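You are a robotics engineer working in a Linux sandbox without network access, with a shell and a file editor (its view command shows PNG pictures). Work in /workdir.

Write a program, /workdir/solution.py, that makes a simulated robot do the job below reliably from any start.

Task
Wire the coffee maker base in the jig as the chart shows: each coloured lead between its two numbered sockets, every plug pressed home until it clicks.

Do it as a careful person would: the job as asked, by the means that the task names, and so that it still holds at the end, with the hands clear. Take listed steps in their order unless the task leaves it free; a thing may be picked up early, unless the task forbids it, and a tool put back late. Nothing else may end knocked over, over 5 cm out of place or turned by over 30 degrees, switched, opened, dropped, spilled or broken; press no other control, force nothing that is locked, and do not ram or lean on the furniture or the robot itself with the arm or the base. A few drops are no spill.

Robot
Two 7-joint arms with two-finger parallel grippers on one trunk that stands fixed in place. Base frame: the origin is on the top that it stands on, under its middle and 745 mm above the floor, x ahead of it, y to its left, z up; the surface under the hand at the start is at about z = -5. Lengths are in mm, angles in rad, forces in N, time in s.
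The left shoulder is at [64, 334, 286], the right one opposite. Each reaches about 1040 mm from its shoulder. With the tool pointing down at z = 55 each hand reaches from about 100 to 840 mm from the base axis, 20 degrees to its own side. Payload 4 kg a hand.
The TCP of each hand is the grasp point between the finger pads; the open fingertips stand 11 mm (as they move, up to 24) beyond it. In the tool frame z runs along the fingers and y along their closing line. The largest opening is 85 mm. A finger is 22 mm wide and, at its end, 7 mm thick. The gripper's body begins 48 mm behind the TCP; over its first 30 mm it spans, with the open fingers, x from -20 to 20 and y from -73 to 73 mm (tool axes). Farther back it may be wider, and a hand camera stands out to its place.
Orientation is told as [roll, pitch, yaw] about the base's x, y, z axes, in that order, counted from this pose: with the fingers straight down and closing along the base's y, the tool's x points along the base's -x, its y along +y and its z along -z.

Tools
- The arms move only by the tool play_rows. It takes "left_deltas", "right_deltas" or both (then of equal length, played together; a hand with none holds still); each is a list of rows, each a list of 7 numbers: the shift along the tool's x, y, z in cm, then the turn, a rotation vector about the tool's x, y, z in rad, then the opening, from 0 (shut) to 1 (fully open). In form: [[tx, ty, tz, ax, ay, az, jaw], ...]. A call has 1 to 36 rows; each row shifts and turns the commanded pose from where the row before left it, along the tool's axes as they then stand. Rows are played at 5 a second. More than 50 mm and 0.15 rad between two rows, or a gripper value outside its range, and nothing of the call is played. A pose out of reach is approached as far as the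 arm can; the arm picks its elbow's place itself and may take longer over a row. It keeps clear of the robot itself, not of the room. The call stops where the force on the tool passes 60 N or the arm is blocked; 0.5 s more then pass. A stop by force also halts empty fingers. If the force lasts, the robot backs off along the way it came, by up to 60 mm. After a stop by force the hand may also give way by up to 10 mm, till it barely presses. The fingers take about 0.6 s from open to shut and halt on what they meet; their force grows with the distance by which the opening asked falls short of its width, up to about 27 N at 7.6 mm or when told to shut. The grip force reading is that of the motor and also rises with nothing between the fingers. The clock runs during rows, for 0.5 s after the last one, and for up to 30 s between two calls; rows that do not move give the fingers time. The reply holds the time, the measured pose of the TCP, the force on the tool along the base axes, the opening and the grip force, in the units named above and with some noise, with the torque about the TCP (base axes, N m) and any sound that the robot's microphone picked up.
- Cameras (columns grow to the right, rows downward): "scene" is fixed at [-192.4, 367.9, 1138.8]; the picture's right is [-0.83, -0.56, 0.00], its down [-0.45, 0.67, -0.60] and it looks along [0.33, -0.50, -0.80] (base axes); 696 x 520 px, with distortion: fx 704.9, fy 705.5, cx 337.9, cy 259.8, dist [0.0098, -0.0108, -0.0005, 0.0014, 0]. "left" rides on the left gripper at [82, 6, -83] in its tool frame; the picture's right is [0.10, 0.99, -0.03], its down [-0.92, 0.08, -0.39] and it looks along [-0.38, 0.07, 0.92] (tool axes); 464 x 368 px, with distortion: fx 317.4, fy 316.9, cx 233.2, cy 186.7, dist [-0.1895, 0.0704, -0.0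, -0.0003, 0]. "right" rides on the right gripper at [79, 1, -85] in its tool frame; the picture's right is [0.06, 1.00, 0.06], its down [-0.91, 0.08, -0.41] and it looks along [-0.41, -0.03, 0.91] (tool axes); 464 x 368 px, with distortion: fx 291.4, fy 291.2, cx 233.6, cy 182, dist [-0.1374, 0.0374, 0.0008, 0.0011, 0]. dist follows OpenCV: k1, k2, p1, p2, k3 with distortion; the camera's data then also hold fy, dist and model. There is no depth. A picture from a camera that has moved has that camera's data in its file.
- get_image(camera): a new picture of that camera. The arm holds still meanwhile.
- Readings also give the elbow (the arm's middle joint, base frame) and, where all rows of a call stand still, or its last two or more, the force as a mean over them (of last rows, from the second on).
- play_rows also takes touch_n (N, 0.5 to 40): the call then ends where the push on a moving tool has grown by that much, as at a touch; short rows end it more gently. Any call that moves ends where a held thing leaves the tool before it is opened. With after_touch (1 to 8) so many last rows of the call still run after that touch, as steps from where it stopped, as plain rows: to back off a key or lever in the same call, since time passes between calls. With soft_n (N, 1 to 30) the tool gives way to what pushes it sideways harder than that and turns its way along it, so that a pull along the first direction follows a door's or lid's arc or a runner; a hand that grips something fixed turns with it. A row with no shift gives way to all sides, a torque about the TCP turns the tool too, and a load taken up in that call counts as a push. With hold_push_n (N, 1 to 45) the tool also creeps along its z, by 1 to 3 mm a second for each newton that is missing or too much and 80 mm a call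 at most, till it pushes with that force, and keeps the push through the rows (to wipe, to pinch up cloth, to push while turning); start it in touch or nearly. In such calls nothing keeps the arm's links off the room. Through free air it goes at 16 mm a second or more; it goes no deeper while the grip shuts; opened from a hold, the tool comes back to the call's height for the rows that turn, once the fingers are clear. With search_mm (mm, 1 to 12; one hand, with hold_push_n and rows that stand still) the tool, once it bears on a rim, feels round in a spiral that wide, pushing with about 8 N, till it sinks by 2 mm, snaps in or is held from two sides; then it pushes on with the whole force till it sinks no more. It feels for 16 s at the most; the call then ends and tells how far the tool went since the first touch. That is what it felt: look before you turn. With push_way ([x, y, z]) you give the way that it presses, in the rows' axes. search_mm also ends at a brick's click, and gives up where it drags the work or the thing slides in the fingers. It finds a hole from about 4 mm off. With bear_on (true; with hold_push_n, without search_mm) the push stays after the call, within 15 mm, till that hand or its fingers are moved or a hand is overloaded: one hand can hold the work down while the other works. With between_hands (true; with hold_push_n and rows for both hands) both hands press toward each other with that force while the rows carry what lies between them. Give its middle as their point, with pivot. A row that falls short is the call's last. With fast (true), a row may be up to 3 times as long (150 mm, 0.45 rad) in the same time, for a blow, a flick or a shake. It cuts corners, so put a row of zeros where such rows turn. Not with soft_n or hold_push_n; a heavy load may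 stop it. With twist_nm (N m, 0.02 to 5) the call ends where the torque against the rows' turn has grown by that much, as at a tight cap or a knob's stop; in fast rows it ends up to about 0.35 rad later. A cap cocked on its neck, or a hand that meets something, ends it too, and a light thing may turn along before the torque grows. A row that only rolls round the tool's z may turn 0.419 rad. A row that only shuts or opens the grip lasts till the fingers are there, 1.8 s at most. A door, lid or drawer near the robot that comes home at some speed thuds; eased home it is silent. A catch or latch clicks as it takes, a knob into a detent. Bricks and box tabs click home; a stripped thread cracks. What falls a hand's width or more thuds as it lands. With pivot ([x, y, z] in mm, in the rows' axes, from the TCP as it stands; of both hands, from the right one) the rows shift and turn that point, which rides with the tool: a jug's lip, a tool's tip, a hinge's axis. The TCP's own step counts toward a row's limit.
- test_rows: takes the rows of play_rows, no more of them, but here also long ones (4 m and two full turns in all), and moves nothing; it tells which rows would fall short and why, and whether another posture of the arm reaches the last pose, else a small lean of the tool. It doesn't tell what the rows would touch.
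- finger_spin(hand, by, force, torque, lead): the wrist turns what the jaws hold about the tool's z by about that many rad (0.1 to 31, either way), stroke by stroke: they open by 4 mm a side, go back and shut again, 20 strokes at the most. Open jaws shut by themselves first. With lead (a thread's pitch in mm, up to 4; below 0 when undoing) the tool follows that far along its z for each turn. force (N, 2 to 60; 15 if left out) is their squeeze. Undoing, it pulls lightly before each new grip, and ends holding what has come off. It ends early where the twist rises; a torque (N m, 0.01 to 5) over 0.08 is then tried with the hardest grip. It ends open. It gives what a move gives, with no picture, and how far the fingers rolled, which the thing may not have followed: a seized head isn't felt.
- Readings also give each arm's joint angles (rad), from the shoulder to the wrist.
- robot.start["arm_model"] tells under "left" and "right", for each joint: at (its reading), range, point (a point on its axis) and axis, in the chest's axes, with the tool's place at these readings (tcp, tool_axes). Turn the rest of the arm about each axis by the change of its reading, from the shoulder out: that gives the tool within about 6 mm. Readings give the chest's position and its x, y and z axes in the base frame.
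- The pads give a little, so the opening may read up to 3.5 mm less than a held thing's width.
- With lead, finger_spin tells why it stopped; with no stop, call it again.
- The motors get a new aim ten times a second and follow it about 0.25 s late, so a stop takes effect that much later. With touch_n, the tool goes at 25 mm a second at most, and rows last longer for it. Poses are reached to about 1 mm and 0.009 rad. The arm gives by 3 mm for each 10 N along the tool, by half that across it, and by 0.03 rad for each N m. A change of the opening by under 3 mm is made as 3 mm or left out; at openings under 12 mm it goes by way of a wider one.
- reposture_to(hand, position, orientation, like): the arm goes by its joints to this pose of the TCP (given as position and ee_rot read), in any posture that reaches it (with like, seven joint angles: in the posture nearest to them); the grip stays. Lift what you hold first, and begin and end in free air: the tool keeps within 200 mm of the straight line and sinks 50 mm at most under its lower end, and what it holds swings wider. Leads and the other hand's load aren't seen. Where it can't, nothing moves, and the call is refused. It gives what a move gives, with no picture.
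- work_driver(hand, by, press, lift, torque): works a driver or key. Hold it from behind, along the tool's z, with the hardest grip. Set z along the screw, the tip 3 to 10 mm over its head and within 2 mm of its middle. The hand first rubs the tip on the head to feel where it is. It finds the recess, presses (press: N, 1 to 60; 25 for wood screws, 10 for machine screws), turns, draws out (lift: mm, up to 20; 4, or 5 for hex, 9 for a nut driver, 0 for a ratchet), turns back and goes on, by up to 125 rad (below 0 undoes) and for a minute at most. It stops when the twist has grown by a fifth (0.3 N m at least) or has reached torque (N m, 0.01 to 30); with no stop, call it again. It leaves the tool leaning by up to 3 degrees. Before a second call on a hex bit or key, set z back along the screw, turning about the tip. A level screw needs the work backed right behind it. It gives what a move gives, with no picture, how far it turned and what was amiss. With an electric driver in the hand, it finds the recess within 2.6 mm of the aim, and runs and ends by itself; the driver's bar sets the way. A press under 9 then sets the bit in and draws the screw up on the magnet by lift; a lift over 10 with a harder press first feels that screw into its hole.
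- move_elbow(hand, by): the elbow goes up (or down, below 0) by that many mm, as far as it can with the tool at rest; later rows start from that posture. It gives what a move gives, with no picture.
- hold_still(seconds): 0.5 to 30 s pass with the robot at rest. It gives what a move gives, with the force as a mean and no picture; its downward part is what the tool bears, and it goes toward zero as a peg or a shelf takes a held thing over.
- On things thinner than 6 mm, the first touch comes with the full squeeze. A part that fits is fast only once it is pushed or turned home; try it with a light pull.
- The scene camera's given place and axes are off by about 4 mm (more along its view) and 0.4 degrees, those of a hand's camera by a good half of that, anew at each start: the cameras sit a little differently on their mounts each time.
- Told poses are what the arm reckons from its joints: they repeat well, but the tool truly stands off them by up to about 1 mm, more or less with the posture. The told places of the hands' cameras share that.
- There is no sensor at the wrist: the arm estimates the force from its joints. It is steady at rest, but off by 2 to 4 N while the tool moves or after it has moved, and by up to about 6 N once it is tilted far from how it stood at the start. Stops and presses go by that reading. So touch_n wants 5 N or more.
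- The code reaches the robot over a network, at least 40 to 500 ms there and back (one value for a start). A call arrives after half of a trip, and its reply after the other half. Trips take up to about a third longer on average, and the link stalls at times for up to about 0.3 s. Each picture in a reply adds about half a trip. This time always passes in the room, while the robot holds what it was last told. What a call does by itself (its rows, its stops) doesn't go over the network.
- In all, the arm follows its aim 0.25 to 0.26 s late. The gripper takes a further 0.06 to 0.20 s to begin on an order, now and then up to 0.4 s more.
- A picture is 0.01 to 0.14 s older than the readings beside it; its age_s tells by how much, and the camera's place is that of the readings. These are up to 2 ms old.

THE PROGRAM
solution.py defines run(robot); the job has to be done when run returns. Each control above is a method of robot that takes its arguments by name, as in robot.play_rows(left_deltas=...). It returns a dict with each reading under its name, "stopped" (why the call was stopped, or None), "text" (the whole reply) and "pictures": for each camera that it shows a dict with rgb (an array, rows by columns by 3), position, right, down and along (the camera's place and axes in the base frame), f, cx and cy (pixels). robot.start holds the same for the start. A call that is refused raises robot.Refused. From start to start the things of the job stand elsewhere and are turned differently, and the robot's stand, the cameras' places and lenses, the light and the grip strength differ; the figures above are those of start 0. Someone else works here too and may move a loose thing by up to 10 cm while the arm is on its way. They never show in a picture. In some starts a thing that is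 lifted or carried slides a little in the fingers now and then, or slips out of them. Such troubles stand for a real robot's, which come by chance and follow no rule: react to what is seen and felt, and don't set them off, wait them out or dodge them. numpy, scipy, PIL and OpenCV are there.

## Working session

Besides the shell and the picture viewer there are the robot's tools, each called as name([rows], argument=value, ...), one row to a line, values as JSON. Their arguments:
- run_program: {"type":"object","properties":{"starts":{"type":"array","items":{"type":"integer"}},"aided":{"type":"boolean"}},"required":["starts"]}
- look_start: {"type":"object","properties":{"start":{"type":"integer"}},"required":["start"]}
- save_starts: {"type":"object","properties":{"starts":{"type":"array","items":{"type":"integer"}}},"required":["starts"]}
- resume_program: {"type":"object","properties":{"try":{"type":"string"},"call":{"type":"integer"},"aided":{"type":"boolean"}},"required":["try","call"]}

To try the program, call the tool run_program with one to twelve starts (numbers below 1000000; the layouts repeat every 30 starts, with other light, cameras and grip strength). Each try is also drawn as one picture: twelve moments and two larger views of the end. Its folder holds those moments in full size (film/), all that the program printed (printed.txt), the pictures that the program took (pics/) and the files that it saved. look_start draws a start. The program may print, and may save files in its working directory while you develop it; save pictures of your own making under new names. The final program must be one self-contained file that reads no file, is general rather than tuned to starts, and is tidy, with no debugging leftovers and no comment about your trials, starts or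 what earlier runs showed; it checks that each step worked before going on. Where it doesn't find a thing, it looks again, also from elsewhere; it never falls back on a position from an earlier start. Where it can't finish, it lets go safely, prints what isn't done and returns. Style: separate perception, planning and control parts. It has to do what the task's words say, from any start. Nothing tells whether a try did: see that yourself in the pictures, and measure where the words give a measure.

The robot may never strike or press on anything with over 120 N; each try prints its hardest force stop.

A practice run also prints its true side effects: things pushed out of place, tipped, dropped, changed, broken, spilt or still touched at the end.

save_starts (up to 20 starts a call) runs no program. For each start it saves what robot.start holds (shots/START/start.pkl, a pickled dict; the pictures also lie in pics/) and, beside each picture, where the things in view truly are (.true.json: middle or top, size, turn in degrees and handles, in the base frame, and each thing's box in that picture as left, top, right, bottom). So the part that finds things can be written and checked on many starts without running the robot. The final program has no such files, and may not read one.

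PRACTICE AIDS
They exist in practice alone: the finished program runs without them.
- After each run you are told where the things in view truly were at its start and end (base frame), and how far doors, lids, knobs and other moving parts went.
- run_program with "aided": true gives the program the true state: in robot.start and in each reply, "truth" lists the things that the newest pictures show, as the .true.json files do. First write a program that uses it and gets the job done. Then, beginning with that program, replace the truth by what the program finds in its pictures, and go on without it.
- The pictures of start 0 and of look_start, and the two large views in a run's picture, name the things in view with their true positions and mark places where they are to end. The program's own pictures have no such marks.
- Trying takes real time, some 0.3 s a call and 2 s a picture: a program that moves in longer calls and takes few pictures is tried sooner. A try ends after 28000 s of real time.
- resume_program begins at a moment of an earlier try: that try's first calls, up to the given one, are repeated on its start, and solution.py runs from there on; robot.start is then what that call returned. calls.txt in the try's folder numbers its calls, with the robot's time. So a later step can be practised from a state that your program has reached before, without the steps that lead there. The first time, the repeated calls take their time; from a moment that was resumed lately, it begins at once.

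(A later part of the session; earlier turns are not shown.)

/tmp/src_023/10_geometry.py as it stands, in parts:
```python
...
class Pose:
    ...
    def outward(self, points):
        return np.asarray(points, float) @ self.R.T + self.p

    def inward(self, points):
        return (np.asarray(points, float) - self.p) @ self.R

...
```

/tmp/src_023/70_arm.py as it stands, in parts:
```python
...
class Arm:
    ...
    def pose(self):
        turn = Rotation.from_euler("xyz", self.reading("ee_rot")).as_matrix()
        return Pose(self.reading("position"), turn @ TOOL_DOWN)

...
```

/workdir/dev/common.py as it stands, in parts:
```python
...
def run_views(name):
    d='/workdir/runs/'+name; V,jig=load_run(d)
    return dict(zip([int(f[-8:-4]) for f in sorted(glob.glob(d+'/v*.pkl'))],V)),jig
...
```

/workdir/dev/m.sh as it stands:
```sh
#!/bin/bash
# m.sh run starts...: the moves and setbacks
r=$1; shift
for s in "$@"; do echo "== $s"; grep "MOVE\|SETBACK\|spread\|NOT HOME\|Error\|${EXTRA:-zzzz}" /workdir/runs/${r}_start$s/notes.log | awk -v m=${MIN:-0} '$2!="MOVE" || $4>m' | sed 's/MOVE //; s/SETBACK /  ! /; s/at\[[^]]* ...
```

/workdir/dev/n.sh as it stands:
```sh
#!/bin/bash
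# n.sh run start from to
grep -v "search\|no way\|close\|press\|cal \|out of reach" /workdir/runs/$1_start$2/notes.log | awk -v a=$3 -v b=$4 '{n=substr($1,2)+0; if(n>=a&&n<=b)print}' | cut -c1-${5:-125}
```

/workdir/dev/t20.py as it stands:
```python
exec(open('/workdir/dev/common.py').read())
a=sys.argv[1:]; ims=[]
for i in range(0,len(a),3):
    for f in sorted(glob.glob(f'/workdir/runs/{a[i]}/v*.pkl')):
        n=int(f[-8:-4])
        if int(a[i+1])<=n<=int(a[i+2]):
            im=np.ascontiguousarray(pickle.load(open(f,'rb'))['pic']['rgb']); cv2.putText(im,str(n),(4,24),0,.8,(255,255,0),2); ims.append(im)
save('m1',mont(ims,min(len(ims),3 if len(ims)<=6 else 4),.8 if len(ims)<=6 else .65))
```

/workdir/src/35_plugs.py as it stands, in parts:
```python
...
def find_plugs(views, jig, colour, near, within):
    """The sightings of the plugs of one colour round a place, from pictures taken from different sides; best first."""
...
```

run_program(starts=[150,155,156,157,158,159,160,162,167,169,170,174], aided=false)

```text
start 150: the program ran to its end; ended at 643 s after 348 calls; force stops 0; side effects: none; picture: runs/025_start150/film.png
truly, at the start (base frame, mm): brown lead middle [199.0, 23.0, 6.0]; brown plug middle [183.0, -43.0, 17.0], turned -149.0 degrees; brown plug middle [252.0, -59.0, 10.0], turned -56.0 degrees; blue lead middle [328.0, 53.0, 4.0]; blue plug middle [302.0, -28.0, 17.0], turned 178.0 degrees; blue plug middle [348.0, -30.0, 17.0], turned 178.0 degrees; red lead middle [206.0, -464.0, 4.0]; red plug middle [186.0, -382.0, 17.0], turned -2.0 degrees; red plug middle [233.0, -384.0, 17.0], turned -2.0 degrees; green lead middle [309.0, -468.0, 4.0]; green plug middle [288.0, -386.0, 17.0], turned -2.0 degrees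; green plug middle [335.0, -388.0, 17.0], turned -2.0 degrees; wiring chart middle [532.0, -148.0, 133.0], turned -93.0 degrees; crate middle [277.0, -756.0, 32.0], turned -17.0 degrees; crate middle [606.0, -712.0, 32.0], turned -91.0 degrees
truly, at the end (base frame, mm): brown lead middle [152.0, -107.0, 33.0]; brown plug middle [211.0, -185.0, 48.0], turned -135.0 degrees; brown plug middle [220.0, -119.0, 48.0], turned -120.0 degrees; blue lead middle [334.0, -157.0, 43.0]; blue plug middle [272.0, -119.0, 48.0], turned 150.0 degrees; blue plug middle [301.0, -288.0, 48.0], turned 165.0 degrees; red lead middle [191.0, -330.0, 30.0]; red plug middle [210.0, -233.0, 48.0], turned -30.0 degrees; red plug middle [234.0, -294.0, 48.0], turned 15.0 degrees; green lead middle [315.0, -243.0, 45.0]; green plug middle [279.0, -215.0, 48.0], turned 30.0 degrees; green plug middle [320.0, -128.0, 48.0], turned 45.0 degrees; crate middle [362.0, 331.0, 32.0], turned -1.0 degrees; crate middle [277.0, -756.0, 32.0], turned -17.0 degrees; crate middle [665.0, 258.0, 55.0], turned -90.0 degrees
All leads are wired.

start 155: the program ran to its end; ended at 598 s after 324 calls; force stops 0; side effects: none; picture: runs/025_start155/film.png
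truly, at the start (base frame, mm): brown lead middle [218.0, 92.0, 7.0]; brown plug middle [197.0, 11.0, 18.0], turned -179.0 degrees; brown plug middle [240.0, 12.0, 18.0], turned -179.0 degrees; blue lead middle [313.0, 93.0, 7.0]; blue plug middle [293.0, 12.0, 18.0], turned -179.0 degrees; blue plug middle [336.0, 13.0, 18.0], turned -179.0 degrees; red lead middle [222.0, -427.0, 7.0]; red plug middle [200.0, -347.0, 18.0], turned 0.0 degrees; red plug middle [244.0, -346.0, 18.0], turned 1.0 degrees; green lead middle [347.0, -401.0, 11.0]; green plug middle [296.0, -346.0, 18.0], turned 0.0 degrees; green plug middle [350.0, -306.0, 7.0], turned 116.0 degrees; wiring chart middle [506.0, -109.0, 137.0], turned -93.0 degrees; crate middle [321.0, -699.0, 31.0], turned 23.0 degrees; crate middle [643.0, -627.0, 31.0], turned -88.0 degrees
truly, at the end (base frame, mm): brown lead middle [160.0, -74.0, 23.0]; brown plug middle [214.0, -151.0, 47.0], turned -120.0 degrees; brown plug middle [222.0, -87.0, 48.0], turned -150.0 degrees; blue lead middle [335.0, -117.0, 40.0]; blue plug middle [268.0, -86.0, 48.0], turned 165.0 degrees; blue plug middle [305.0, -243.0, 47.0], turned 150.0 degrees; red lead middle [178.0, -281.0, 29.0]; red plug middle [215.0, -195.0, 48.0], turned -45.0 degrees; red plug middle [239.0, -250.0, 47.0], turned -15.0 degrees; green lead middle [317.0, -206.0, 45.0]; green plug middle [280.0, -175.0, 48.0], turned 29.0 degrees; green plug middle [311.0, -93.0, 47.0], turned 0.0 degrees; crate middle [321.0, -699.0, 31.0], turned 23.0 degrees; crate middle [338.0, 374.0, 31.0], turned 2.0 degrees; crate middle [642.0, 311.0, 56.0], turned -91.0 degrees
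All leads are wired.

start 156: the program ran to its end; ended at 843 s after 366 calls; force stops 0; side effects: none; picture: runs/025_start156/film.png
truly, at the start (base frame, mm): blue lead middle [293.0, 54.0, 4.0]; blue plug middle [278.0, -29.0, 16.0], turned -175.0 degrees; blue plug middle [324.0, -25.0, 16.0], turned -175.0 degrees; red lead middle [252.0, -452.0, 8.0]; red plug middle [208.0, -395.0, 16.0], turned 5.0 degrees; red plug middle [273.0, -360.0, 6.0], turned 32.0 degrees; green lead middle [339.0, -465.0, 4.0]; green plug middle [309.0, -386.0, 16.0], turned 5.0 degrees; green plug middle [354.0, -382.0, 16.0], turned 5.0 degrees; crate middle [668.0, -629.0, 87.0], turned -93.0 degrees; crate middle [342.0, -781.0, 32.0], turned -1.0 degrees; wiring chart middle [613.0, -183.0, 119.0], turned -83.0 degrees; crate middle [600.0, 277.0, 59.0], turned -83.0 degrees
truly, at the end (base frame, mm): brown lead middle [143.0, -130.0, 22.0]; brown plug middle [208.0, -197.0, 47.0], turned -120.0 degrees; brown plug middle [210.0, -130.0, 47.0], turned -135.0 degrees; blue lead middle [331.0, -158.0, 41.0]; blue plug middle [260.0, -125.0, 47.0], turned 165.0 degrees; blue plug middle [310.0, -286.0, 47.0], turned 165.0 degrees; red lead middle [292.0, -282.0, 44.0]; red plug middle [245.0, -299.0, 47.0], turned 29.0 degrees; red plug middle [219.0, -240.0, 47.0], turned 90.0 degrees; green lead middle [318.0, -239.0, 44.0]; green plug middle [279.0, -217.0, 47.0], turned 44.0 degrees; green plug middle [308.0, -127.0, 47.0], turned 60.0 degrees; crate middle [600.0, 277.0, 59.0], turned -83.0 degrees; crate middle [303.0, 358.0, 32.0], turned 8.0 degrees; crate middle [342.0, -781.0, 32.0], turned -1.0 degrees
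All leads are wired.

start 157: the program ran to its end; ended at 773 s after 397 calls; force stops 0; side effects: none; picture: runs/025_start157/film.png
truly, at the start (base frame, mm): brown lead middle [240.0, 73.0, 1.0]; brown plug middle [228.0, -9.0, 12.0], turned -173.0 degrees; brown plug middle [271.0, -4.0, 12.0], turned -173.0 degrees; blue lead middle [334.0, 84.0, 1.0]; blue plug middle [322.0, 2.0, 12.0], turned -173.0 degrees; blue plug middle [365.0, 6.0, 12.0], turned -173.0 degrees; red lead middle [300.0, -442.0, 1.0]; red plug middle [269.0, -365.0, 12.0], turned 7.0 degrees; red plug middle [312.0, -360.0, 12.0], turned 7.0 degrees; green lead middle [422.0, -383.0, -1.0]; green plug middle [363.0, -354.0, 12.0], turned 7.0 degrees; green plug middle [395.0, -312.0, 0.0], turned 147.0 degrees; wiring chart middle [530.0, -80.0, 119.0], turned -92.0 degrees; crate middle [450.0, -660.0, 30.0], turned 13.0 degrees; crate middle [727.0, -570.0, 30.0], turned -76.0 degrees
truly, at the end (base frame, mm): brown lead middle [196.0, -103.0, 20.0]; brown plug middle [263.0, -169.0, 41.0], turned -120.0 degrees; brown plug middle [263.0, -106.0, 41.0], turned -135.0 degrees; blue lead middle [373.0, -121.0, 33.0]; blue plug middle [308.0, -99.0, 41.0], turned 180.0 degrees; blue plug middle [360.0, -249.0, 41.0], turned 166.0 degrees; red lead middle [263.0, -307.0, 25.0]; red plug middle [269.0, -212.0, 41.0], turned -30.0 degrees; red plug middle [299.0, -264.0, 41.0], turned 30.0 degrees; green lead middle [360.0, -202.0, 40.0]; green plug middle [329.0, -186.0, 41.0], turned 29.0 degrees; green plug middle [354.0, -100.0, 42.0], turned 60.0 degrees; crate middle [648.0, 352.0, 52.0], turned -82.0 degrees; crate middle [450.0, -660.0, 30.0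], turned 13.0 degrees
All leads are wired.

start 158: the program ran to its end; ended at 706 s after 375 calls; force stops 0; side effects: none; picture: runs/025_start158/film.png
truly, at the start (base frame, mm): 
truly, at the end (base frame, mm): brown lead middle [156.0, -169.0, 20.0]; brown plug middle [208.0, -247.0, 44.0], turned -121.0 degrees; brown plug middle [218.0, -183.0, 44.0], turned -150.0 degrees; blue lead middle [326.0, -215.0, 36.0]; blue plug middle [265.0, -184.0, 44.0], turned 165.0 degrees; blue plug middle [294.0, -341.0, 44.0], turned 165.0 degrees; red lead middle [272.0, -308.0, 48.0]; red plug middle [234.0, -341.0, 44.0], turned 120.0 degrees; red plug middle [214.0, -289.0, 44.0], turned 61.0 degrees; green lead middle [313.0, -302.0, 41.0]; green plug middle [273.0, -273.0, 44.0], turned 29.0 degrees; green plug middle [310.0, -191.0, 44.0], turned 44.0 degrees; crate middle [278.0, -762.0, 30.0], turned -4.0 degrees
All leads are wired.

start 159: the program ran to its end; ended at 750 s after 351 calls; force stops 0; side effects: none; picture: runs/025_start159/film.png
truly, at the start (base frame, mm): brown lead middle [238.0, 74.0, 1.0]; brown plug middle [211.0, -5.0, 13.0], turned 176.0 degrees; brown plug middle [253.0, -8.0, 13.0], turned 176.0 degrees; blue lead middle [331.0, 67.0, 1.0]; blue plug middle [305.0, -12.0, 13.0], turned 176.0 degrees; blue plug middle [348.0, -15.0, 13.0], turned 176.0 degrees; red lead middle [189.0, -405.0, 3.0]; red plug middle [209.0, -305.0, 11.0], turned 55.0 degrees; red plug middle [229.0, -365.0, 13.0], turned 1.0 degrees; green lead middle [295.0, -451.0, 1.0]; green plug middle [280.0, -369.0, 13.0], turned -4.0 degrees; green plug middle [322.0, -372.0, 13.0], turned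 -4.0 degrees; wiring chart middle [618.0, -220.0, 126.0], turned -84.0 degrees; crate middle [306.0, -773.0, 25.0], turned -2.0 degrees; crate middle [611.0, -659.0, 25.0], turned -98.0 degrees
truly, at the end (base frame, mm): brown lead middle [164.0, -91.0, 18.0]; brown plug middle [215.0, -169.0, 41.0], turned -120.0 degrees; brown plug middle [227.0, -106.0, 41.0], turned -150.0 degrees; blue lead middle [335.0, -143.0, 33.0]; blue plug middle [273.0, -109.0, 41.0], turned 165.0 degrees; blue plug middle [296.0, -265.0, 41.0], turned 150.0 degrees; red lead middle [179.0, -302.0, 27.0]; red plug middle [213.0, -211.0, 42.0], turned -44.0 degrees; red plug middle [232.0, -268.0, 41.0], turned -15.0 degrees; green lead middle [317.0, -228.0, 39.0]; green plug middle [278.0, -197.0, 41.0], turned 30.0 degrees; green plug middle [317.0, -118.0, 41.0], turned 44.0 degrees; crate middle [385.0, 332.0, 25.0], turned 0.0 degrees; crate middle [306.0, -773.0, 25.0], turned -2.0 degrees
All leads are wired.

start 160: the program ran to its end; ended at 2328 s after 1239 calls; force stops 0; side effects: none; picture: runs/025_start160/film.png
truly, at the start (base frame, mm): 
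truly, at the end (base frame, mm): brown lead middle [222.0, -50.0, 23.0]; brown plug middle [278.0, -126.0, 46.0], turned -120.0 degrees; brown plug middle [283.0, -63.0, 46.0], turned -150.0 degrees; blue lead middle [397.0, -89.0, 36.0]; blue plug middle [328.0, -61.0, 46.0], turned 165.0 degrees; blue plug middle [368.0, -212.0, 46.0], turned 150.0 degrees; red lead middle [263.0, -215.0, 49.0]; red plug middle [307.0, -221.0, 46.0], turned 29.0 degrees; red plug middle [271.0, -189.0, 49.0], turned -26.0 degrees; green lead middle [386.0, -172.0, 43.0]; green plug middle [342.0, -147.0, 46.0], turned 30.0 degrees; green plug middle [373.0, -65.0, 46.0], turned 60.0 degrees; crate middle [410.0, 391.0, 35.0], turned 6.0 degrees; crate middle [393.0, -637.0, 35.0], turned 1.0 degrees; crate middle [689.0, 349.0, 56.0], turned -93.0 degrees
Leads not wired: red (a red plug is no longer where it was).

start 162: the program ran to its end; ended at 785 s after 352 calls; force stops 0; side effects: none; picture: runs/025_start162/film.png
truly, at the start (base frame, mm): brown lead middle [192.0, 109.0, 4.0]; brown plug middle [164.0, 47.0, 13.0], turned -177.0 degrees; brown plug middle [212.0, 18.0, 3.0], turned -78.0 degrees; blue lead middle [283.0, 134.0, 0.0]; blue plug middle [265.0, 52.0, 13.0], turned -177.0 degrees; blue plug middle [311.0, 54.0, 13.0], turned -177.0 degrees; red lead middle [208.0, -390.0, 0.0]; red plug middle [182.0, -311.0, 13.0], turned 3.0 degrees; red plug middle [227.0, -308.0, 13.0], turned 3.0 degrees; green lead middle [309.0, -385.0, 0.0]; green plug middle [282.0, -306.0, 13.0], turned 3.0 degrees; green plug middle [328.0, -303.0, 13.0], turned 3.0 degrees; wiring chart middle [543.0, -198.0, 122.0], turned -87.0 degrees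; crate middle [625.0, -599.0, 27.0], turned -90.0 degrees; crate middle [282.0, -686.0, 27.0], turned 14.0 degrees
truly, at the end (base frame, mm): brown lead middle [134.0, -29.0, 27.0]; brown plug middle [190.0, -113.0, 43.0], turned -135.0 degrees; brown plug middle [194.0, -45.0, 43.0], turned -150.0 degrees; blue lead middle [312.0, -78.0, 38.0]; blue plug middle [243.0, -43.0, 43.0], turned 165.0 degrees; blue plug middle [287.0, -206.0, 43.0], turned 165.0 degrees; red lead middle [177.0, -256.0, 26.0]; red plug middle [193.0, -160.0, 43.0], turned -30.0 degrees; red plug middle [221.0, -217.0, 43.0], turned 15.0 degrees; green lead middle [298.0, -162.0, 41.0]; green plug middle [259.0, -136.0, 43.0], turned 30.0 degrees; green plug middle [291.0, -47.0, 43.0], turned 45.0 degrees; crate middle [282.0, -686.0, 27.0], turned 14.0 degrees; crate middle [612.0, 380.0, 53.0], turned -86.0 degrees
All leads are wired.

start 167: the program ran to its end; ended at 685 s after 318 calls; force stops 0; side effects: none; picture: runs/025_start167/film.png
truly, at the start (base frame, mm): brown lead middle [234.0, 113.0, 4.0]; brown plug middle [222.0, 30.0, 15.0], turned -173.0 degrees; brown plug middle [266.0, 35.0, 15.0], turned -173.0 degrees; blue lead middle [344.0, 94.0, 24.0]; blue plug middle [319.0, 42.0, 15.0], turned -173.0 degrees; blue plug middle [366.0, 10.0, 4.0], turned -46.0 degrees; red lead middle [295.0, -403.0, 4.0]; red plug middle [264.0, -325.0, 15.0], turned 7.0 degrees; red plug middle [308.0, -320.0, 15.0], turned 7.0 degrees; green lead middle [393.0, -392.0, 4.0]; green plug middle [361.0, -314.0, 15.0], turned 7.0 degrees; green plug middle [405.0, -309.0, 15.0], turned 7.0 degrees; crate middle [439.0, -626.0, 28.0], turned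 5.0 degrees; wiring chart middle [661.0, -142.0, 137.0], turned -71.0 degrees
truly, at the end (base frame, mm): brown lead middle [190.0, -62.0, 24.0]; brown plug middle [257.0, -129.0, 45.0], turned -120.0 degrees; brown plug middle [257.0, -63.0, 45.0], turned -135.0 degrees; blue lead middle [366.0, -81.0, 38.0]; blue plug middle [305.0, -57.0, 45.0], turned 165.0 degrees; blue plug middle [359.0, -212.0, 45.0], turned 164.0 degrees; red lead middle [223.0, -255.0, 27.0]; red plug middle [262.0, -173.0, 45.0], turned -45.0 degrees; red plug middle [292.0, -227.0, 45.0], turned -30.0 degrees; green lead middle [369.0, -168.0, 43.0]; green plug middle [326.0, -147.0, 45.0], turned 30.0 degrees; green plug middle [352.0, -57.0, 46.0], turned 60.0 degrees; crate middle [305.0, 415.0, 28.0], turned 3.0 degrees; crate middle [652.0, 368.0, 53.0], turned -84.0 degrees; crate middle [439.0, -626.0, 28.0], turned 5.0 degrees
All leads are wired.

start 169: the program ran to its end; ended at 675 s after 337 calls; force stops 0; side effects: none; picture: runs/025_start169/film.png
truly, at the start (base frame, mm): brown lead middle [284.0, 89.0, 3.0]; brown plug middle [255.0, 10.0, 15.0], turned 175.0 degrees; brown plug middle [301.0, 6.0, 15.0], turned 176.0 degrees; blue lead middle [385.0, 81.0, 3.0]; blue plug middle [356.0, 2.0, 15.0], turned 175.0 degrees; blue plug middle [402.0, -2.0, 15.0], turned 176.0 degrees; red lead middle [272.0, -363.0, 11.0]; red plug middle [227.0, -347.0, 15.0], turned -5.0 degrees; red plug middle [273.0, -318.0, 3.0], turned -93.0 degrees; green lead middle [345.0, -438.0, 3.0]; green plug middle [328.0, -355.0, 15.0], turned -5.0 degrees; green plug middle [374.0, -359.0, 15.0], turned -4.0 degrees; wiring chart middle [596.0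, -263.0, 116.0], turned -105.0 degrees; crate middle [310.0, -709.0, 29.0], turned 10.0 degrees
truly, at the end (base frame, mm): brown lead middle [208.0, -74.0, 20.0]; brown plug middle [259.0, -153.0, 46.0], turned -120.0 degrees; brown plug middle [273.0, -85.0, 46.0], turned -150.0 degrees; blue lead middle [386.0, -129.0, 39.0]; blue plug middle [323.0, -89.0, 46.0], turned 150.0 degrees; blue plug middle [345.0, -257.0, 46.0], turned 150.0 degrees; red lead middle [281.0, -270.0, 42.0]; red plug middle [263.0, -198.0, 46.0], turned 59.0 degrees; red plug middle [281.0, -258.0, 46.0], turned 60.0 degrees; green lead middle [362.0, -214.0, 43.0]; green plug middle [325.0, -184.0, 46.0], turned 14.0 degrees; green plug middle [370.0, -99.0, 47.0], turned 45.0 degrees; crate middle [310.0, -709.0, 29.0], turned 10.0 degrees; crate middle [443.0, 392.0, 29.0], turned -4.0 degrees; crate middle [732.0, 319.0, 52.0], turned -101.0 degrees
All leads are wired.

start 170: the program ran to its end; ended at 653 s after 332 calls; force stops 0; side effects: none; picture: runs/025_start170/film.png
truly, at the start (base frame, mm): brown lead middle [236.0, 95.0, 9.0]; brown plug middle [211.0, 14.0, 21.0], turned 178.0 degrees; brown plug middle [257.0, 13.0, 21.0], turned 178.0 degrees; blue lead middle [338.0, 92.0, 9.0]; blue plug middle [313.0, 11.0, 21.0], turned 178.0 degrees; blue plug middle [360.0, 10.0, 21.0], turned 178.0 degrees; red lead middle [222.0, -426.0, 9.0]; red plug middle [201.0, -344.0, 21.0], turned -2.0 degrees; red plug middle [248.0, -345.0, 21.0], turned -2.0 degrees; green lead middle [367.0, -390.0, 5.0]; green plug middle [303.0, -347.0, 21.0], turned -2.0 degrees; green plug middle [356.0, -314.0, 10.0], turned 107.0 degrees; wiring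 chart middle [596.0, -141.0, 142.0], turned -74.0 degrees; crate middle [645.0, -652.0, 35.0], turned -99.0 degrees; crate middle [313.0, -680.0, 35.0], turned 6.0 degrees
truly, at the end (base frame, mm): brown lead middle [170.0, -70.0, 27.0]; brown plug middle [223.0, -148.0, 52.0], turned -120.0 degrees; brown plug middle [234.0, -79.0, 52.0], turned -150.0 degrees; blue lead middle [352.0, -124.0, 47.0]; blue plug middle [285.0, -81.0, 52.0], turned 150.0 degrees; blue plug middle [315.0, -249.0, 52.0], turned 165.0 degrees; red lead middle [173.0, -271.0, 33.0]; red plug middle [222.0, -193.0, 52.0], turned -60.0 degrees; red plug middle [245.0, -255.0, 52.0], turned -30.0 degrees; green lead middle [327.0, -200.0, 50.0]; green plug middle [292.0, -176.0, 52.0], turned 14.0 degrees; green plug middle [333.0, -88.0, 52.0], turned 60.0 degrees; crate middle [313.0, -680.0, 35.0], turned 6.0 degrees; crate middle [671.0, 307.0, 55.0], turned -90.0 degrees
All leads are wired.

start 174: the program ran to its end; ended at 660 s after 358 calls; force stops 0; side effects: none; picture: runs/025_start174/film.png
truly, at the start (base frame, mm): brown lead middle [266.0, 45.0, 8.0]; brown plug middle [238.0, -34.0, 19.0], turned 175.0 degrees; brown plug middle [280.0, -37.0, 19.0], turned 175.0 degrees; blue lead middle [370.0, 17.0, 10.0]; blue plug middle [331.0, -42.0, 19.0], turned 175.0 degrees; blue plug middle [390.0, -77.0, 10.0], turned -87.0 degrees; red lead middle [222.0, -472.0, 8.0]; red plug middle [207.0, -390.0, 19.0], turned -5.0 degrees; red plug middle [250.0, -394.0, 19.0], turned -5.0 degrees; green lead middle [315.0, -480.0, 8.0]; green plug middle [301.0, -398.0, 19.0], turned -5.0 degrees; green plug middle [343.0, -401.0, 19.0],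 turned -5.0 degrees; wiring chart middle [560.0, -219.0, 123.0], turned -100.0 degrees; crate middle [276.0, -731.0, 32.0], turned -27.0 degrees; crate middle [631.0, -740.0, 32.0], turned -85.0 degrees
truly, at the end (base frame, mm): brown lead middle [189.0, -120.0, 24.0]; brown plug middle [239.0, -197.0, 48.0], turned -120.0 degrees; brown plug middle [253.0, -135.0, 48.0], turned -150.0 degrees; blue lead middle [355.0, -172.0, 36.0]; blue plug middle [298.0, -138.0, 48.0], turned 165.0 degrees; blue plug middle [319.0, -294.0, 48.0], turned 151.0 degrees; red lead middle [197.0, -324.0, 27.0]; red plug middle [237.0, -240.0, 48.0], turned -45.0 degrees; red plug middle [255.0, -296.0, 48.0], turned -15.0 degrees; green lead middle [341.0, -258.0, 44.0]; green plug middle [301.0, -226.0, 48.0], turned 29.0 degrees; green plug middle [342.0, -149.0, 48.0], turned 44.0 degrees; crate middle [276.0, -731.0, 32.0], turned -27.0 degrees; crate middle [362.0, 323.0, 32.0], turned -1.0 degrees
All leads are wired.
```

```bash
cd /workdir; MIN=6.5 dev/m.sh 025 150 155 156 157 158 159 162 167 169 170 174 | grep -E "==|!" | tr '\n' ' ' | cut -c1-900; echo; MIN=6.5 dev/m.sh 025 160 | cut -c1-140; grep -n -m1 "SETBACK" runs/025_start160/notes.log
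```

```text
== 150 == 155 == 156 == 157 == 158 == 159 == 162 == 167 == 169 == 170 == 174 

== 160
#243 red 12.5 r x-68>5 h-60 x t30/30 turn24 spot[75.0 -250.0]
#251 spread True [75.0 -250.0 6.6]
#280   ! a red plug is no longer where it was
#299 red 9.5 r x61>0 h-53 x t10/57 turn-20  l x61>0 h-30 x t89/0 turn23
#357   ! moved
#402   ! a red plug didn't click
#450   ! a red plug didn't click
#466   ! a red plug is no longer where it was
#566   ! a red plug is no longer where it was
#653   ! a red plug is no longer where it was
#744   ! a red plug is no longer where it was
#845   ! not both plugs were found of: red
#945   ! a red plug is no longer where it was
#1032   ! a red plug is no longer where it was
#1137   ! not both plugs were found of: red
#1226   ! a red plug is no longer where it was
118:#280 SETBACK a red plug is no longer where it was
```

```bash
cd /workdir && dev/n.sh 025 160 252 470 170 | grep -v -E "close|search" | cut -c1-150;  OMP_NUM_THREADS=1 python3 dev/t20.py 025_start160 345 385 025_start160 404 430
```

```text
#263 aim -1.20 False 
#267 probe [0.20 -0.40 -0.58] [-0.4 0.3 -13.0] [-0.7 -1.6 23.4] 
#269 in 
#280 SETBACK a red plug is no longer where it was
#298 measure right 4 0.30 0.19 3.99 
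#299 MOVE red 9.5 r x61>0 h-53 x t10/57 turn-20 at[97.4 -136.5 83.5] then 0.0 l x61>0 h-30 x t89/0 turn23
#302 entry [0.04 0.17 -0.00] 
#304 entry [0.28 0.03 -0.00] 
#308 grip 5.60 13.20 [0.9 1.2 0.0] [29.0] 
#316 offered (0.16 0.82 [-0.33 -0.96 0.03] ) 
#318 offered (0.14 0.81 [0.71 0.44 0.07] ) 
#323 grip 13.20 13.20 [0.1 2.0 -1.0] [30.3] 
#331 aim -0.05 [-0.64 0.31 0.00] 
#335 probe [0.00 0.00 -0.13] [0.7 -0.3 -7.4] [-1.2 0.3 1.3] 
#336 in 
#353 measure left 5 0.45 0.06 3.98 
#354 MOVE red 5.4 l x-75>4 h-120 x t12/20 turn-102
#357 entry [inf inf inf] 
#357 SETBACK moved
#370 measure left 4 0.39 0.08 3.99 
#371 MOVE red 5.1 l x-74>4 h-120 x t13/20 turn-102
#374 entry [-0.14 0.15 0.00] 
#376 entry [inf inf inf] 
#380 grip 13.20 13.20 [-0.30 -0.60 -0.10] [30.9] 
#384 aim None [-0.26 -0.18 0.00] 
#388 probe [0.00 0.00 -0.64] [-3.1 -6.7 -6.5] [-4.7 -4.4 21.2] 
#402 SETBACK a red plug didn't click
#417 measure left 5 0.35 0.27 2.93 
#420 MOVE red 6.2 r x-53>4 h-135 y t49/0 turn-19
#423 entry [-0.97 1.06 0.00] 
#425 entry [-1.6 1.7 0.0] 
#429 grip 13.20 13.20 [0.40 1.10 1.00] [30.8] 
#433 aim None [0.14 -0.21 0.00] 
#437 probe [0.00 0.00 -0.64] [0.7 -1.1 -10.2] [-1.10 0.70 -1.10] 
#450 SETBACK a red plug didn't click
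#452 unwound right [-1.2 0.2 -0.1 1.4 0.0 1.5 -0.0]
#454 unwound left [0.0 0.2 -0.1 1.4 0.0 1.5 -0.0]
#466 SETBACK a red plug is no longer where it was
```

View /workdir/dev/m1.png

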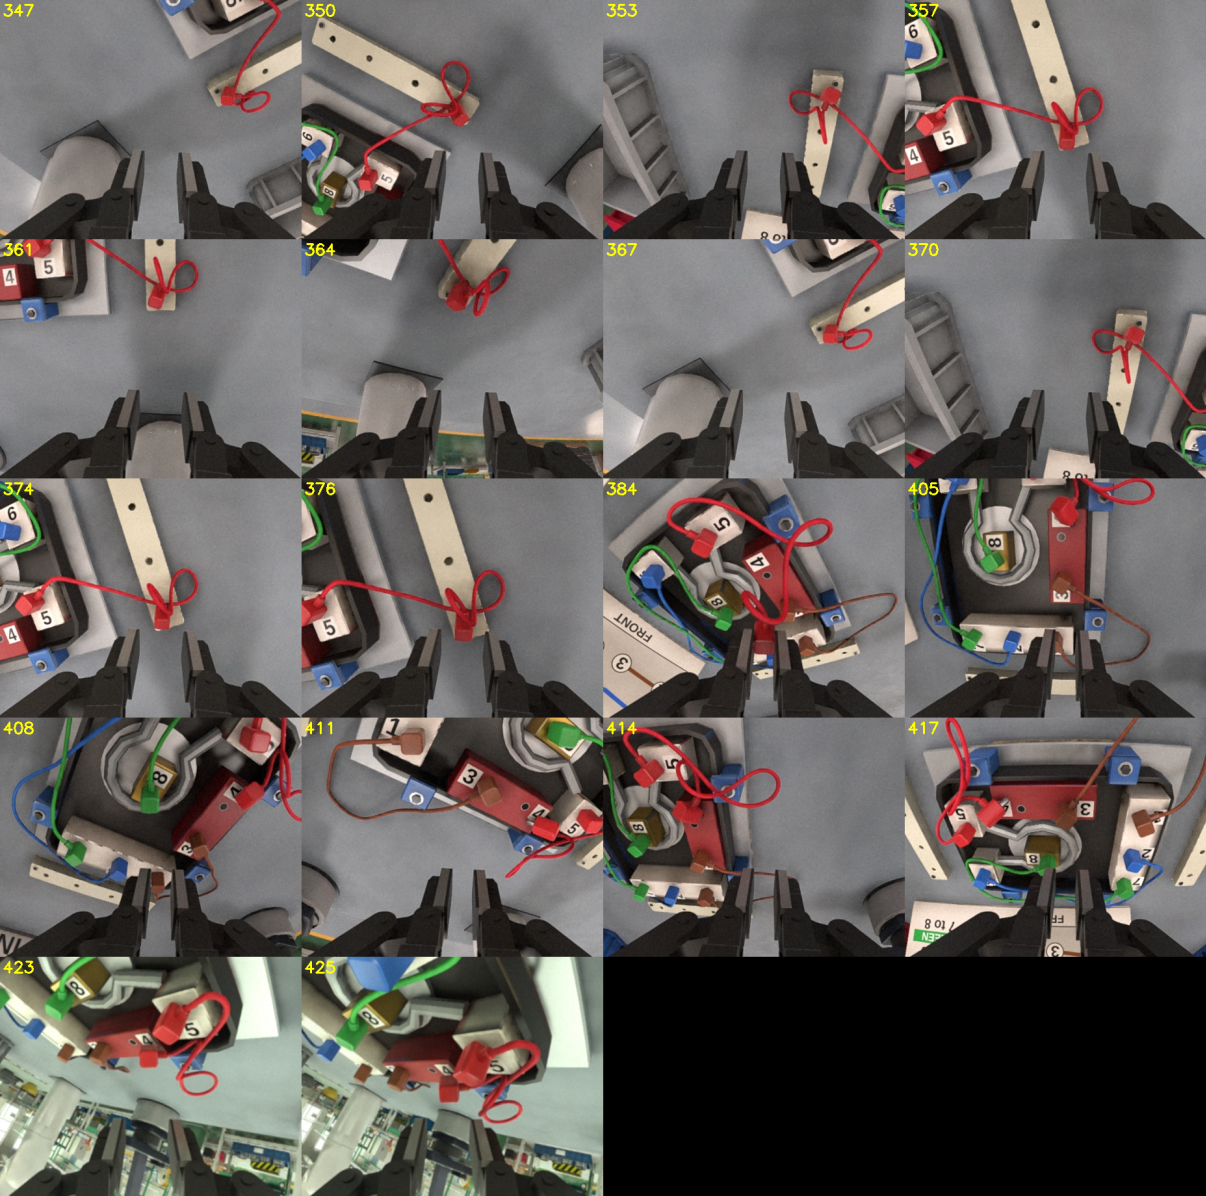

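```bash
cd /workdir && OMP_NUM_THREADS=1 python3 dev/t20.py 025_start160 222 226 025_start160 246 246 025_start160 273 300 025_start160 331 331; sed -n '381,390p;434,440p' runs/025_start160/calls.log | sed -E 's/ [0-9]+s t=/ /; s/q\[[^]]*\]//' | cut -c1-140; dev/n.sh 025 160 280 290 | grep search; cat src/52_cords.py; cat > /tmp/t.py <<'E'
exec(open('/workdir/dev/common.py').read())
V,jig=run_views('025_start160')
for n,near in ((298,(61,-200,8)),(353,(-72,-175,25)),(370,(-72,-175,25)),(417,(-53,-45,55)),(466,(-53,-45,55))):
    for s in find_plugs([V[k] for k in sorted(V) if k<=n][-4:],jig,'red',jig.pose.outward(near),60)[:2]:
        print(n,jig.pose.inward(s.plug.middle),'z',s.plug.pose.R[:,2],'y',s.plug.pose.R[:,1],round(s.misfit,2),round(s.lead,2))
E
OMP_NUM_THREADS=1 python3 /tmp/t.py
```

```text
#381 852.1 test_rows left 14  
#382 857.3 play_rows left 19 {'touch_n': 13.0} p[255.3, -311.6, 128.5] F[0.4, -0.2, -1.0] w13.2  
#383 864.7 play_rows left 33 {'touch_n': 13.0} p[280.7, -167.8, 128.4] F[-0.1, -1.9, 0.0] w13.2  
#384 864.7 get_image None 0 {'camera': 'left'} 
#385 868.7 play_rows left 13 {'touch_n': 10.0} p[281.2, -167.3, 91.0] F[0.0, -1.4, 1.4] w13.2  
#386 870.3 play_rows left 3 {'touch_n': 10.0} p[280.6, -168.6, 87.3] F[0.7, 0.0, 0.8] w13.2  
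#387 871.7 play_rows left 3 {'touch_n': 10.0} p[280.8, -168.8, 84.4] F[0.7, -0.3, 1.7] w13.2  
#388 875.7 play_rows left 15 {'touch_n': 28.0} p[277.2, -174.6, 75.5] F[-4.7, -4.4, 21.2] w13.2  
#389 876.8 play_rows left 1  p[276.4, -176.6, 72.8] F[-4.0, 0.3, 19.0] w13.2  
#390 880.3 play_rows left 17 {'touch_n': 21.0} p[276.1, -177.5, 67.9] F[0.8, 0.6, 3.4] w13.2  ["stopped in row 13 (left hand): the force on 
#434 977.8 play_rows right 13 {'touch_n': 10.0} p[281.8, -162.7, 95.0] F[-0.3, 1.1, 0.1] w13.2  
#435 979.3 play_rows right 3 {'touch_n': 10.0} p[281.8, -163.8, 91.2] F[-0.8, 2.1, -0.5] w13.2  
#436 980.8 play_rows right 3 {'touch_n': 10.0} p[281.0, -163.3, 89.1] F[-0.1, 1.5, -0.4] w13.2  
#437 984.8 play_rows right 15 {'touch_n': 28.0} p[282.0, -164.7, 76.8] F[-1.1, 0.7, -1.1] w13.2  ["stopped in row 15 (right hand): the force
#438 985.9 play_rows right 1  p[282.5, -163.2, 76.8] F[-0.1, 1.6, -1.1] w13.2  
#439 989.0 play_rows right 17 {'touch_n': 40.0} p[282.9, -163.7, 76.1] F[-0.3, 1.4, -0.7] w13.2  ["stopped in row 11 (right hand): the force
#440 990.3 play_rows right 2  p[282.9, -163.8, 76.1] F[-1.7, 0.1, 10.5] w13.2  
@dataclass
class CordShapes:
    """For each of many cases, the several shapes in which a cord could come to rest, seen from above."""
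    lines: np.ndarray  # points along each shape, as x + iy
    turnings: np.ndarray  # how far its heading turns from the first plug to the second
    strains: np.ndarray  # its bending energy; 1 for a half circle
    ends: tuple

    @property
    def strain(self):
        return self.strains.min(-1)

    @property
    def turning(self):
        return np.take_along_axis(self.turnings, self.strains.argmin(-1)[..., None], -1)[..., 0]

    def distance(self, points):
        """The level distance of points from the likeliest shape of a single case."""
        return np.abs(self.lines[self.strains.argmin()] - (points[..., :1] + 1j * points[..., 1:2])).min(-1)

    def cost(self, keep_off):
        """How unwelcome each case is: strained, or likely near places given as (point, radius, margin, weight)."""
        def nearness(lines, point, radius, margin, weight):
            gap = np.abs(lines - complex(*point[:2])).min(-1) - radius
            return weight * (np.exp(-(np.maximum(gap, 0) / margin) ** 2) - np.minimum(gap, 0) / 40)

        costs = (sum(nearness(self.lines, *place) for place in keep_off)
                 + sum(nearness(self.lines[..., 5:-5], end, 8, 14, 1.5) for end in self.ends))
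        return 0.6 * self.strain + np.max(costs * np.exp(2 * (self.strain[..., None] - self.strains)), -1)


def cord_shapes(first, first_heading, second, second_heading, turning=None):
    """The level shapes of a cord between two plugs, for many headings of their sleeves and, if known, turnings."""
    start, end = (h[..., None] for h in np.broadcast_arrays(first_heading, second_heading))
    origin = complex(*first[:2]) + SLEEVE_END[1] * np.exp(1j * start)
    chord = (complex(*second[:2]) + SLEEVE_END[1] * np.exp(1j * end) - origin) / CORD_LENGTH
    t, orders = (np.arange(40) + 0.5) / 40, np.arange(1, 6)
    waves = np.sin(np.pi * orders[:, None] * t)
    turning = (end + np.pi - start) % (2 * np.pi) - (0, 2 * np.pi) if turning is None else turning[..., None]
    turning = np.repeat(turning, 4, -1)
    bends = np.zeros(turning.shape + orders.shape)
    bends[..., :2] = CORNERS[:turning.shape[-1], 1:]
    for _ in range(30):
        way = np.exp(1j * (start[..., None] + turning[..., None] * t + bends @ waves))
        miss, slope = chord - way.mean(-1), 1j * way @ waves.T / len(t)
        slope = np.stack([slope.real, slope.imag], -2)
        eased = np.swapaxes(slope / orders ** 2, -1, -2)
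        wanted = slope @ bends[..., None] + np.stack([miss.real, miss.imag], -1)[..., None]
        step = (eased @ np.linalg.solve(slope @ eased + 1e-5 * np.eye(2), wanted))[..., 0] - bends
        bends += 0.5 * step / np.maximum(1, norm(step))[..., None]
    strain = (turning / np.pi) ** 2 + np.sum((orders * bends) ** 2, -1) / 2 + 60 * np.abs(miss)
    return CordShapes(origin[..., None] + np.cumsum(way, -1) * CORD_LENGTH / len(t), turning, strain, (first, second))


def cord_between(plug, mate):
    return cord_shapes(plug.middle, plug.heading, mate.middle, mate.heading, np.array(mate.winding - plug.winding))


def first_winding(jig, plug, mate, cord=np.zeros((1, 3))):
    """A plug's winding while its lead lies as it was laid out: in one loop that points away from the jig.

    Points along the cord, if given, tell which way round the plug has turned from there.
    """
    outward = jig.pose.R[:, 1] * np.sign(jig.pose.inward((plug.middle + mate.middle) / 2)[1])
    slider = Plug(plug.colour, plug.pose, plug.scale)
    for way in unit(np.diff(cord[:16], axis=0)):
        slider.move_to(Pose(R=swing(slider.pose.R[:, 1], way) @ slider.pose.R))
    return (wrap(slider.heading - heading(outward)) - slider.winding
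            + np.pi / 2 * np.sign(np.cross(outward, plug.middle - mate.middle)[2]))


298 [  61.45 -210.32    6.37] z [-0.84  0.55  0.01] y [ 0.01 -0.01  1.  ] 0.3 0.2
353 [ -74.54 -172.17   26.07] z [-0.51  0.16  0.84] y [ 0.8  -0.26  0.54] 0.45 0.06
353 [ -70.12 -176.06   32.63] z [ 0.71 -0.37  0.6 ] y [-0.51  0.32  0.8 ] 0.82 0.04
370 [ -74.46 -172.27   25.58] z [-0.52  0.15  0.84] y [ 0.8  -0.26  0.54] 0.39 0.08
370 [ -61.18 -180.1    24.52] z [-0.82  0.48 -0.31] y [-0.45 -0.2   0.87] 1.02 0.0
417 [-28.37 -77.42  52.65] z [-0. -0.  1.] y [ 0.49 -0.87  0.  ] 0.29 1.0
417 [-52.72 -44.87  54.49] z [ 0.44 -0.61  0.66] y [-0.53 -0.77 -0.36] 0.37 0.26
466 [-28.2  -77.11  52.67] z [-0.  0.  1.] y [ 0.46 -0.89  0.  ] 0.3 1.0
466 [-18.28 -38.6   94.08] z [-0.55  0.   -0.84] y [-0.41 -0.87  0.27] 0.73 0.02
```

View /workdir/dev/m1.png

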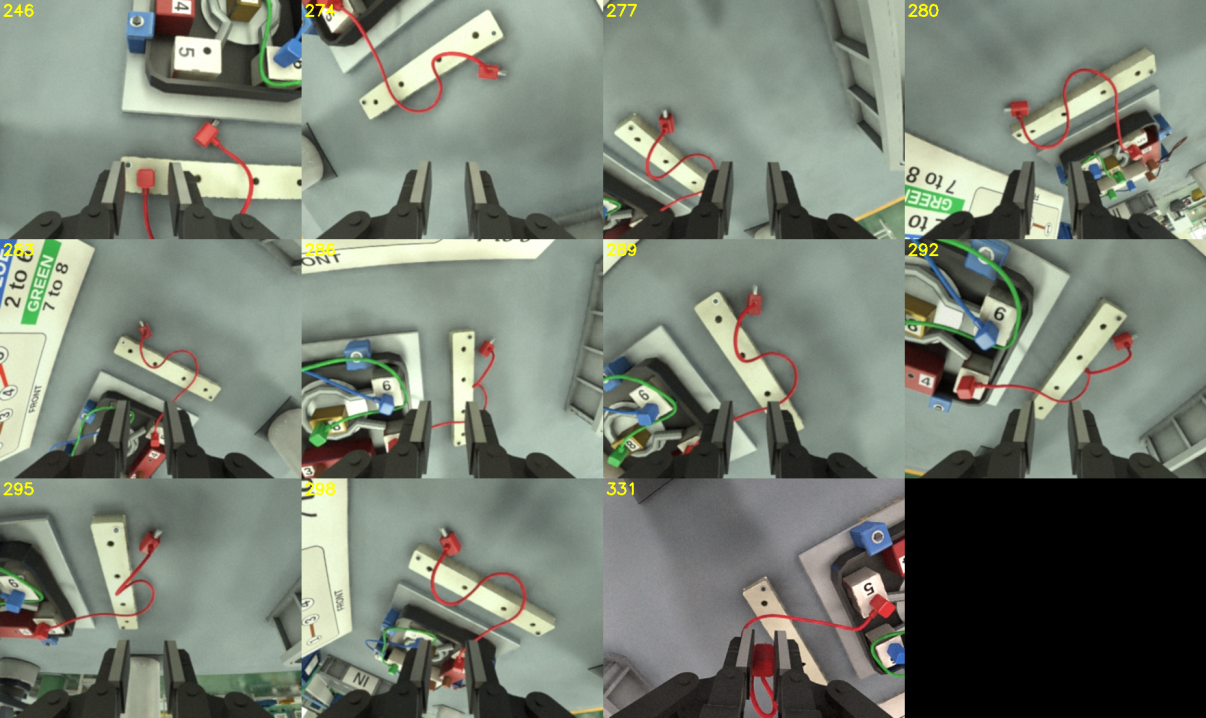

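```bash
cd /workdir && sed -n '251,262p;385,401p' runs/025_start160/calls.log | sed -E 's/ [0-9]+s t=/ /; s/play_rows//; s/.touch_n.: //' | cut -c1-135; echo; grep -h "MOVE.*then" runs/02[35]*/notes.log | sed -E 's/.*MOVE //; s/ x t/ t/g' | cut -c1-110; for f in runs/02[345]*/notes.log; do grep -A40 "spread True" $f | grep -m1 -E "no longer" | sed "s|^|$f |"; done; grep -c "spread True" runs/02[345]*/notes.log | grep -vc ":0"
```

```text
#251 526.5  right 10  p[270.6, -324.6, 120.0] F[0.6, 1.0, -0.7] w13.2 q[-0.87, 0.4, -0.36, 2.37, -0.42, 0.76, 2.55] 
#252 526.5 test_rows right 19  
#253 538.9  right 30 {13.0} p[299.8, -244.9, 379.4] F[0.1, 1.3, -0.7] w13.2 q[-0.66, 0.05, -0.52, 1.72, -0.39, 1.71, 2.23] 
#254 542.7 hold_still None 0 {'seconds': 3} 
#255 549.7  right 17 {13.0} p[397.4, -354.3, 379.1] F[0.0, 2.6, -0.1] w13.2 q[-0.67, 0.36, -0.45, 1.36, -0.23, 1.82, 2.29] 
#256 553.6 hold_still None 0 {'seconds': 3} 
#257 568.3  right 36 {13.0} p[280.6, -177.5, 150.0] F[0.3, 0.8, 1.2] w13.2 q[-0.4, 0.39, -0.58, 2.25, -0.39, 0.79, 2.23] 
#258 572.0  right 8 {13.0} p[310.4, -223.6, 120.7] F[-0.2, 1.2, 0.1] w13.2 q[-0.48, 0.5, -0.52, 2.19, -0.3, 0.78, 2.31] 
#259 575.9 hold_still None 0 {'seconds': 3} 
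#260 575.9 test_rows right 4  
#261 578.4  right 6 {13.0} p[311.1, -223.9, 138.4] F[0.2, 1.0, -1.4] w13.2 q[-0.49, 0.46, -0.53, 2.17, -0.3, 0.85, 2.3] 
#262 581.5  right 11 {13.0} p[309.9, -223.3, 96.0] F[0.5, 1.6, -1.2] w13.2 q[-0.48, 0.58, -0.52, 2.22, -0.29, 0.7, 2.34] 
#385 868.7  left 13 {10.0} p[281.2, -167.3, 91.0] F[0.0, -1.4, 1.4] w13.2 q[1.09, 0.99, -0.46, 1.13, 0.61, 1.42, 0.49] 
#386 870.3  left 3 {10.0} p[280.6, -168.6, 87.3] F[0.7, 0.0, 0.8] w13.2 q[1.09, 1.0, -0.46, 1.13, 0.61, 1.41, 0.48] 
#387 871.7  left 3 {10.0} p[280.8, -168.8, 84.4] F[0.7, -0.3, 1.7] w13.2 q[1.09, 1.0, -0.46, 1.13, 0.61, 1.41, 0.48] 
#388 875.7  left 15 {28.0} p[277.2, -174.6, 75.5] F[-4.7, -4.4, 21.2] w13.2 q[1.1, 1.01, -0.45, 1.13, 0.61, 1.39, 0.47] 
#389 876.8  left 1  p[276.4, -176.6, 72.8] F[-4.0, 0.3, 19.0] w13.2 q[1.11, 1.03, -0.45, 1.11, 0.61, 1.4, 0.47] 
#390 880.3  left 17 {21.0} p[276.1, -177.5, 67.9] F[0.8, 0.6, 3.4] w13.2 q[1.11, 1.03, -0.44, 1.11, 0.61, 1.39, 0.47] ["stopped in row 
#391 881.6  left 2  p[276.0, -177.7, 67.5] F[0.1, 2.6, 9.8] w13.2 q[1.11, 1.03, -0.44, 1.11, 0.61, 1.39, 0.47] 
#392 887.4  left 26 {40.0} p[276.0, -178.1, 67.5] F[0.0, 1.0, 3.1] w13.2 q[1.11, 1.03, -0.44, 1.11, 0.61, 1.39, 0.47] ["stopped in row 
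#393 888.9  left 2  p[276.2, -178.2, 67.3] F[0.3, -0.2, 3.1] w20.9 q[1.11, 1.03, -0.44, 1.11, 0.61, 1.39, 0.47] 
#394 891.3  left 8  p[282.0, -167.5, 102.1] F[-0.7, 0.0, 0.1] w21.1 q[1.09, 0.97, -0.45, 1.13, 0.6, 1.43, 0.5] 
#395 892.8  left 2  p[281.9, -167.5, 101.9] F[-0.6, 0.0, 0.1] w0.0 q[1.09, 0.97, -0.45, 1.13, 0.6, 1.43, 0.5] 
#396 896.6  left 15 {10.0} p[282.2, -167.1, 80.1] F[-0.5, -0.2, 1.2] w0.0 q[1.09, 1.0, -0.44, 1.14, 0.6, 1.39, 0.48] 
#397 897.9  left 2  p[282.0, -166.7, 75.3] F[-0.3, -0.9, 2.2] w0.0 q[1.09, 1.0, -0.44, 1.15, 0.61, 1.38, 0.48] 
#398 904.0  left 26 {40.0} p[282.4, -167.0, 66.7] F[-4.9, 6.6, 28.6] w0.0 q[1.09, 1.01, -0.43, 1.16, 0.61, 1.36, 0.47] 
#399 905.0  left 1  p[282.1, -168.6, 67.1] F[0.0, 0.1, 2.6] w0.0 q[1.1, 1.02, -0.43, 1.15, 0.61, 1.36, 0.47] 
#400 907.3  left 7  p[282.8, -165.9, 102.5] F[-1.3, -0.5, 0.4] w0.0 q[1.09, 0.96, -0.44, 1.14, 0.59, 1.42, 0.5] 
#401 908.8  left 2  p[282.7, -165.8, 102.2] F[-1.2, -0.5, 0.4] w12.7 q[1.09, 0.96, -0.44, 1.14, 0.59, 1.42, 0.5] 

brown 9.5 r x-48>0 h-178 t9/49 turn-80 at[-4.0 127.5 84.7] then 0.0 l x-48>1 h150 t89/0 turn-32
green 10.4 r x81>0 h-174 t2/58 turn40 at[90.5 -140.2 81.5] then 0.0 l x81>7 h-90 t91/0 turn84
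red 10.6 r x98>0 h-175 t1/44 turn80 at[90.0 -187.2 83.0] then 0.0 l x98>0 h-105 t89/20 turn70
red 11.8 r x-52>0 h145 t31/60 turn-100 at[40.5 -142.4 85.0] then 0.0 l x-52>4 h-135 t91/0 turn80
red 8.3 r x59>0 h-91 t11/51 turn-60 at[-5.5 -140.2 83.5] then 0.0 l x59>4 h-120 t92/0 turn-29
brown 9.5 r x-48>0 h-162 t3/60 turn-80 at[-4.0 128.5 83.5] then 0.0 l x-48>1 h120 t89/0 turn-78
blue 8.8 l x119>0 h179 t4/44 turn0.0 at[88.6 187.4 83.5] then 0.0 r x119>6 h75 t89/0 turn-104
blue 6.9 l x89>0 h63 t10/50 turn40 at[86.5 142.7 84.7] then 0.0 r x89>6 h75 t90/0 turn12
red 12.7 l x-25>0 h46 t6/31 turn-60 at[-6.7 -129.4 85.0] then 0.0 r x-25>0 h-135 t89/0 turn179
red 9.3 r x32>0 h-87 t10/53 turn180 at[40.5 -141.1 83.5] then 0.0 l x32>5 h-135 t89/0 turn-48
blue 9.8 r x120>0 h-167 t10/57 turn-20 at[88.8 174.1 82.0] then 0.0 l x120>6 h60 t90/0 turn-133
brown 9.3 r x-48>0 h-170 t9/60 turn-80 at[-4.3 128.7 83.5] then 0.0 l x-48>1 h150 t90/0 turn-40
green 9.9 r x80>0 h-134 t1/58 turn80 at[3.7 -138.7 81.5] then 0.0 l x80>7 h-90 t90/0 turn44
red 11.1 r x101>0 h175 t13/45 turn80 at[88.5 -188.6 85.0] then 0.0 l x101>0 h-105 t91/20 turn80
red 11.3 r x-53>0 h144 t35/60 turn-100 at[40.4 -142.3 85.0] then 0.0 l x-53>4 h-135 t86/0 turn81
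red 9.5 r x61>0 h-53 t10/57 turn-20 at[97.4 -136.5 83.5] then 0.0 l x61>0 h-30 t89/0 turn23
brown 8.9 r x-50>0 h-162 t1/60 turn-80 at[-3.9 128.5 83.5] then 0.0 l x-50>1 h120 t90/0 turn-78
blue 8.0 l x121>0 h169 t7/53 turn0.0 at[86.4 186.7 83.5] then 0.0 r x121>6 h75 t92/0 turn-94
red 9.6 r x50>0 h169 t7/44 turn140 at[41.8 -186.8 83.5] then 0.0 l x50>5 h-30 t89/0 turn-199
blue 9.2 r x117>0 h-163 t11/57 turn-20 at[89.2 174.1 82.0] then 0.0 l x117>6 h60 t88/0 turn-137
runs/023_start130/notes.log #271 SETBACK a red plug is no longer where it was
runs/024_start131/notes.log #316 SETBACK a blue plug is no longer where it was
runs/025_start160/notes.log #280 SETBACK a red plug is no longer where it was
23
```

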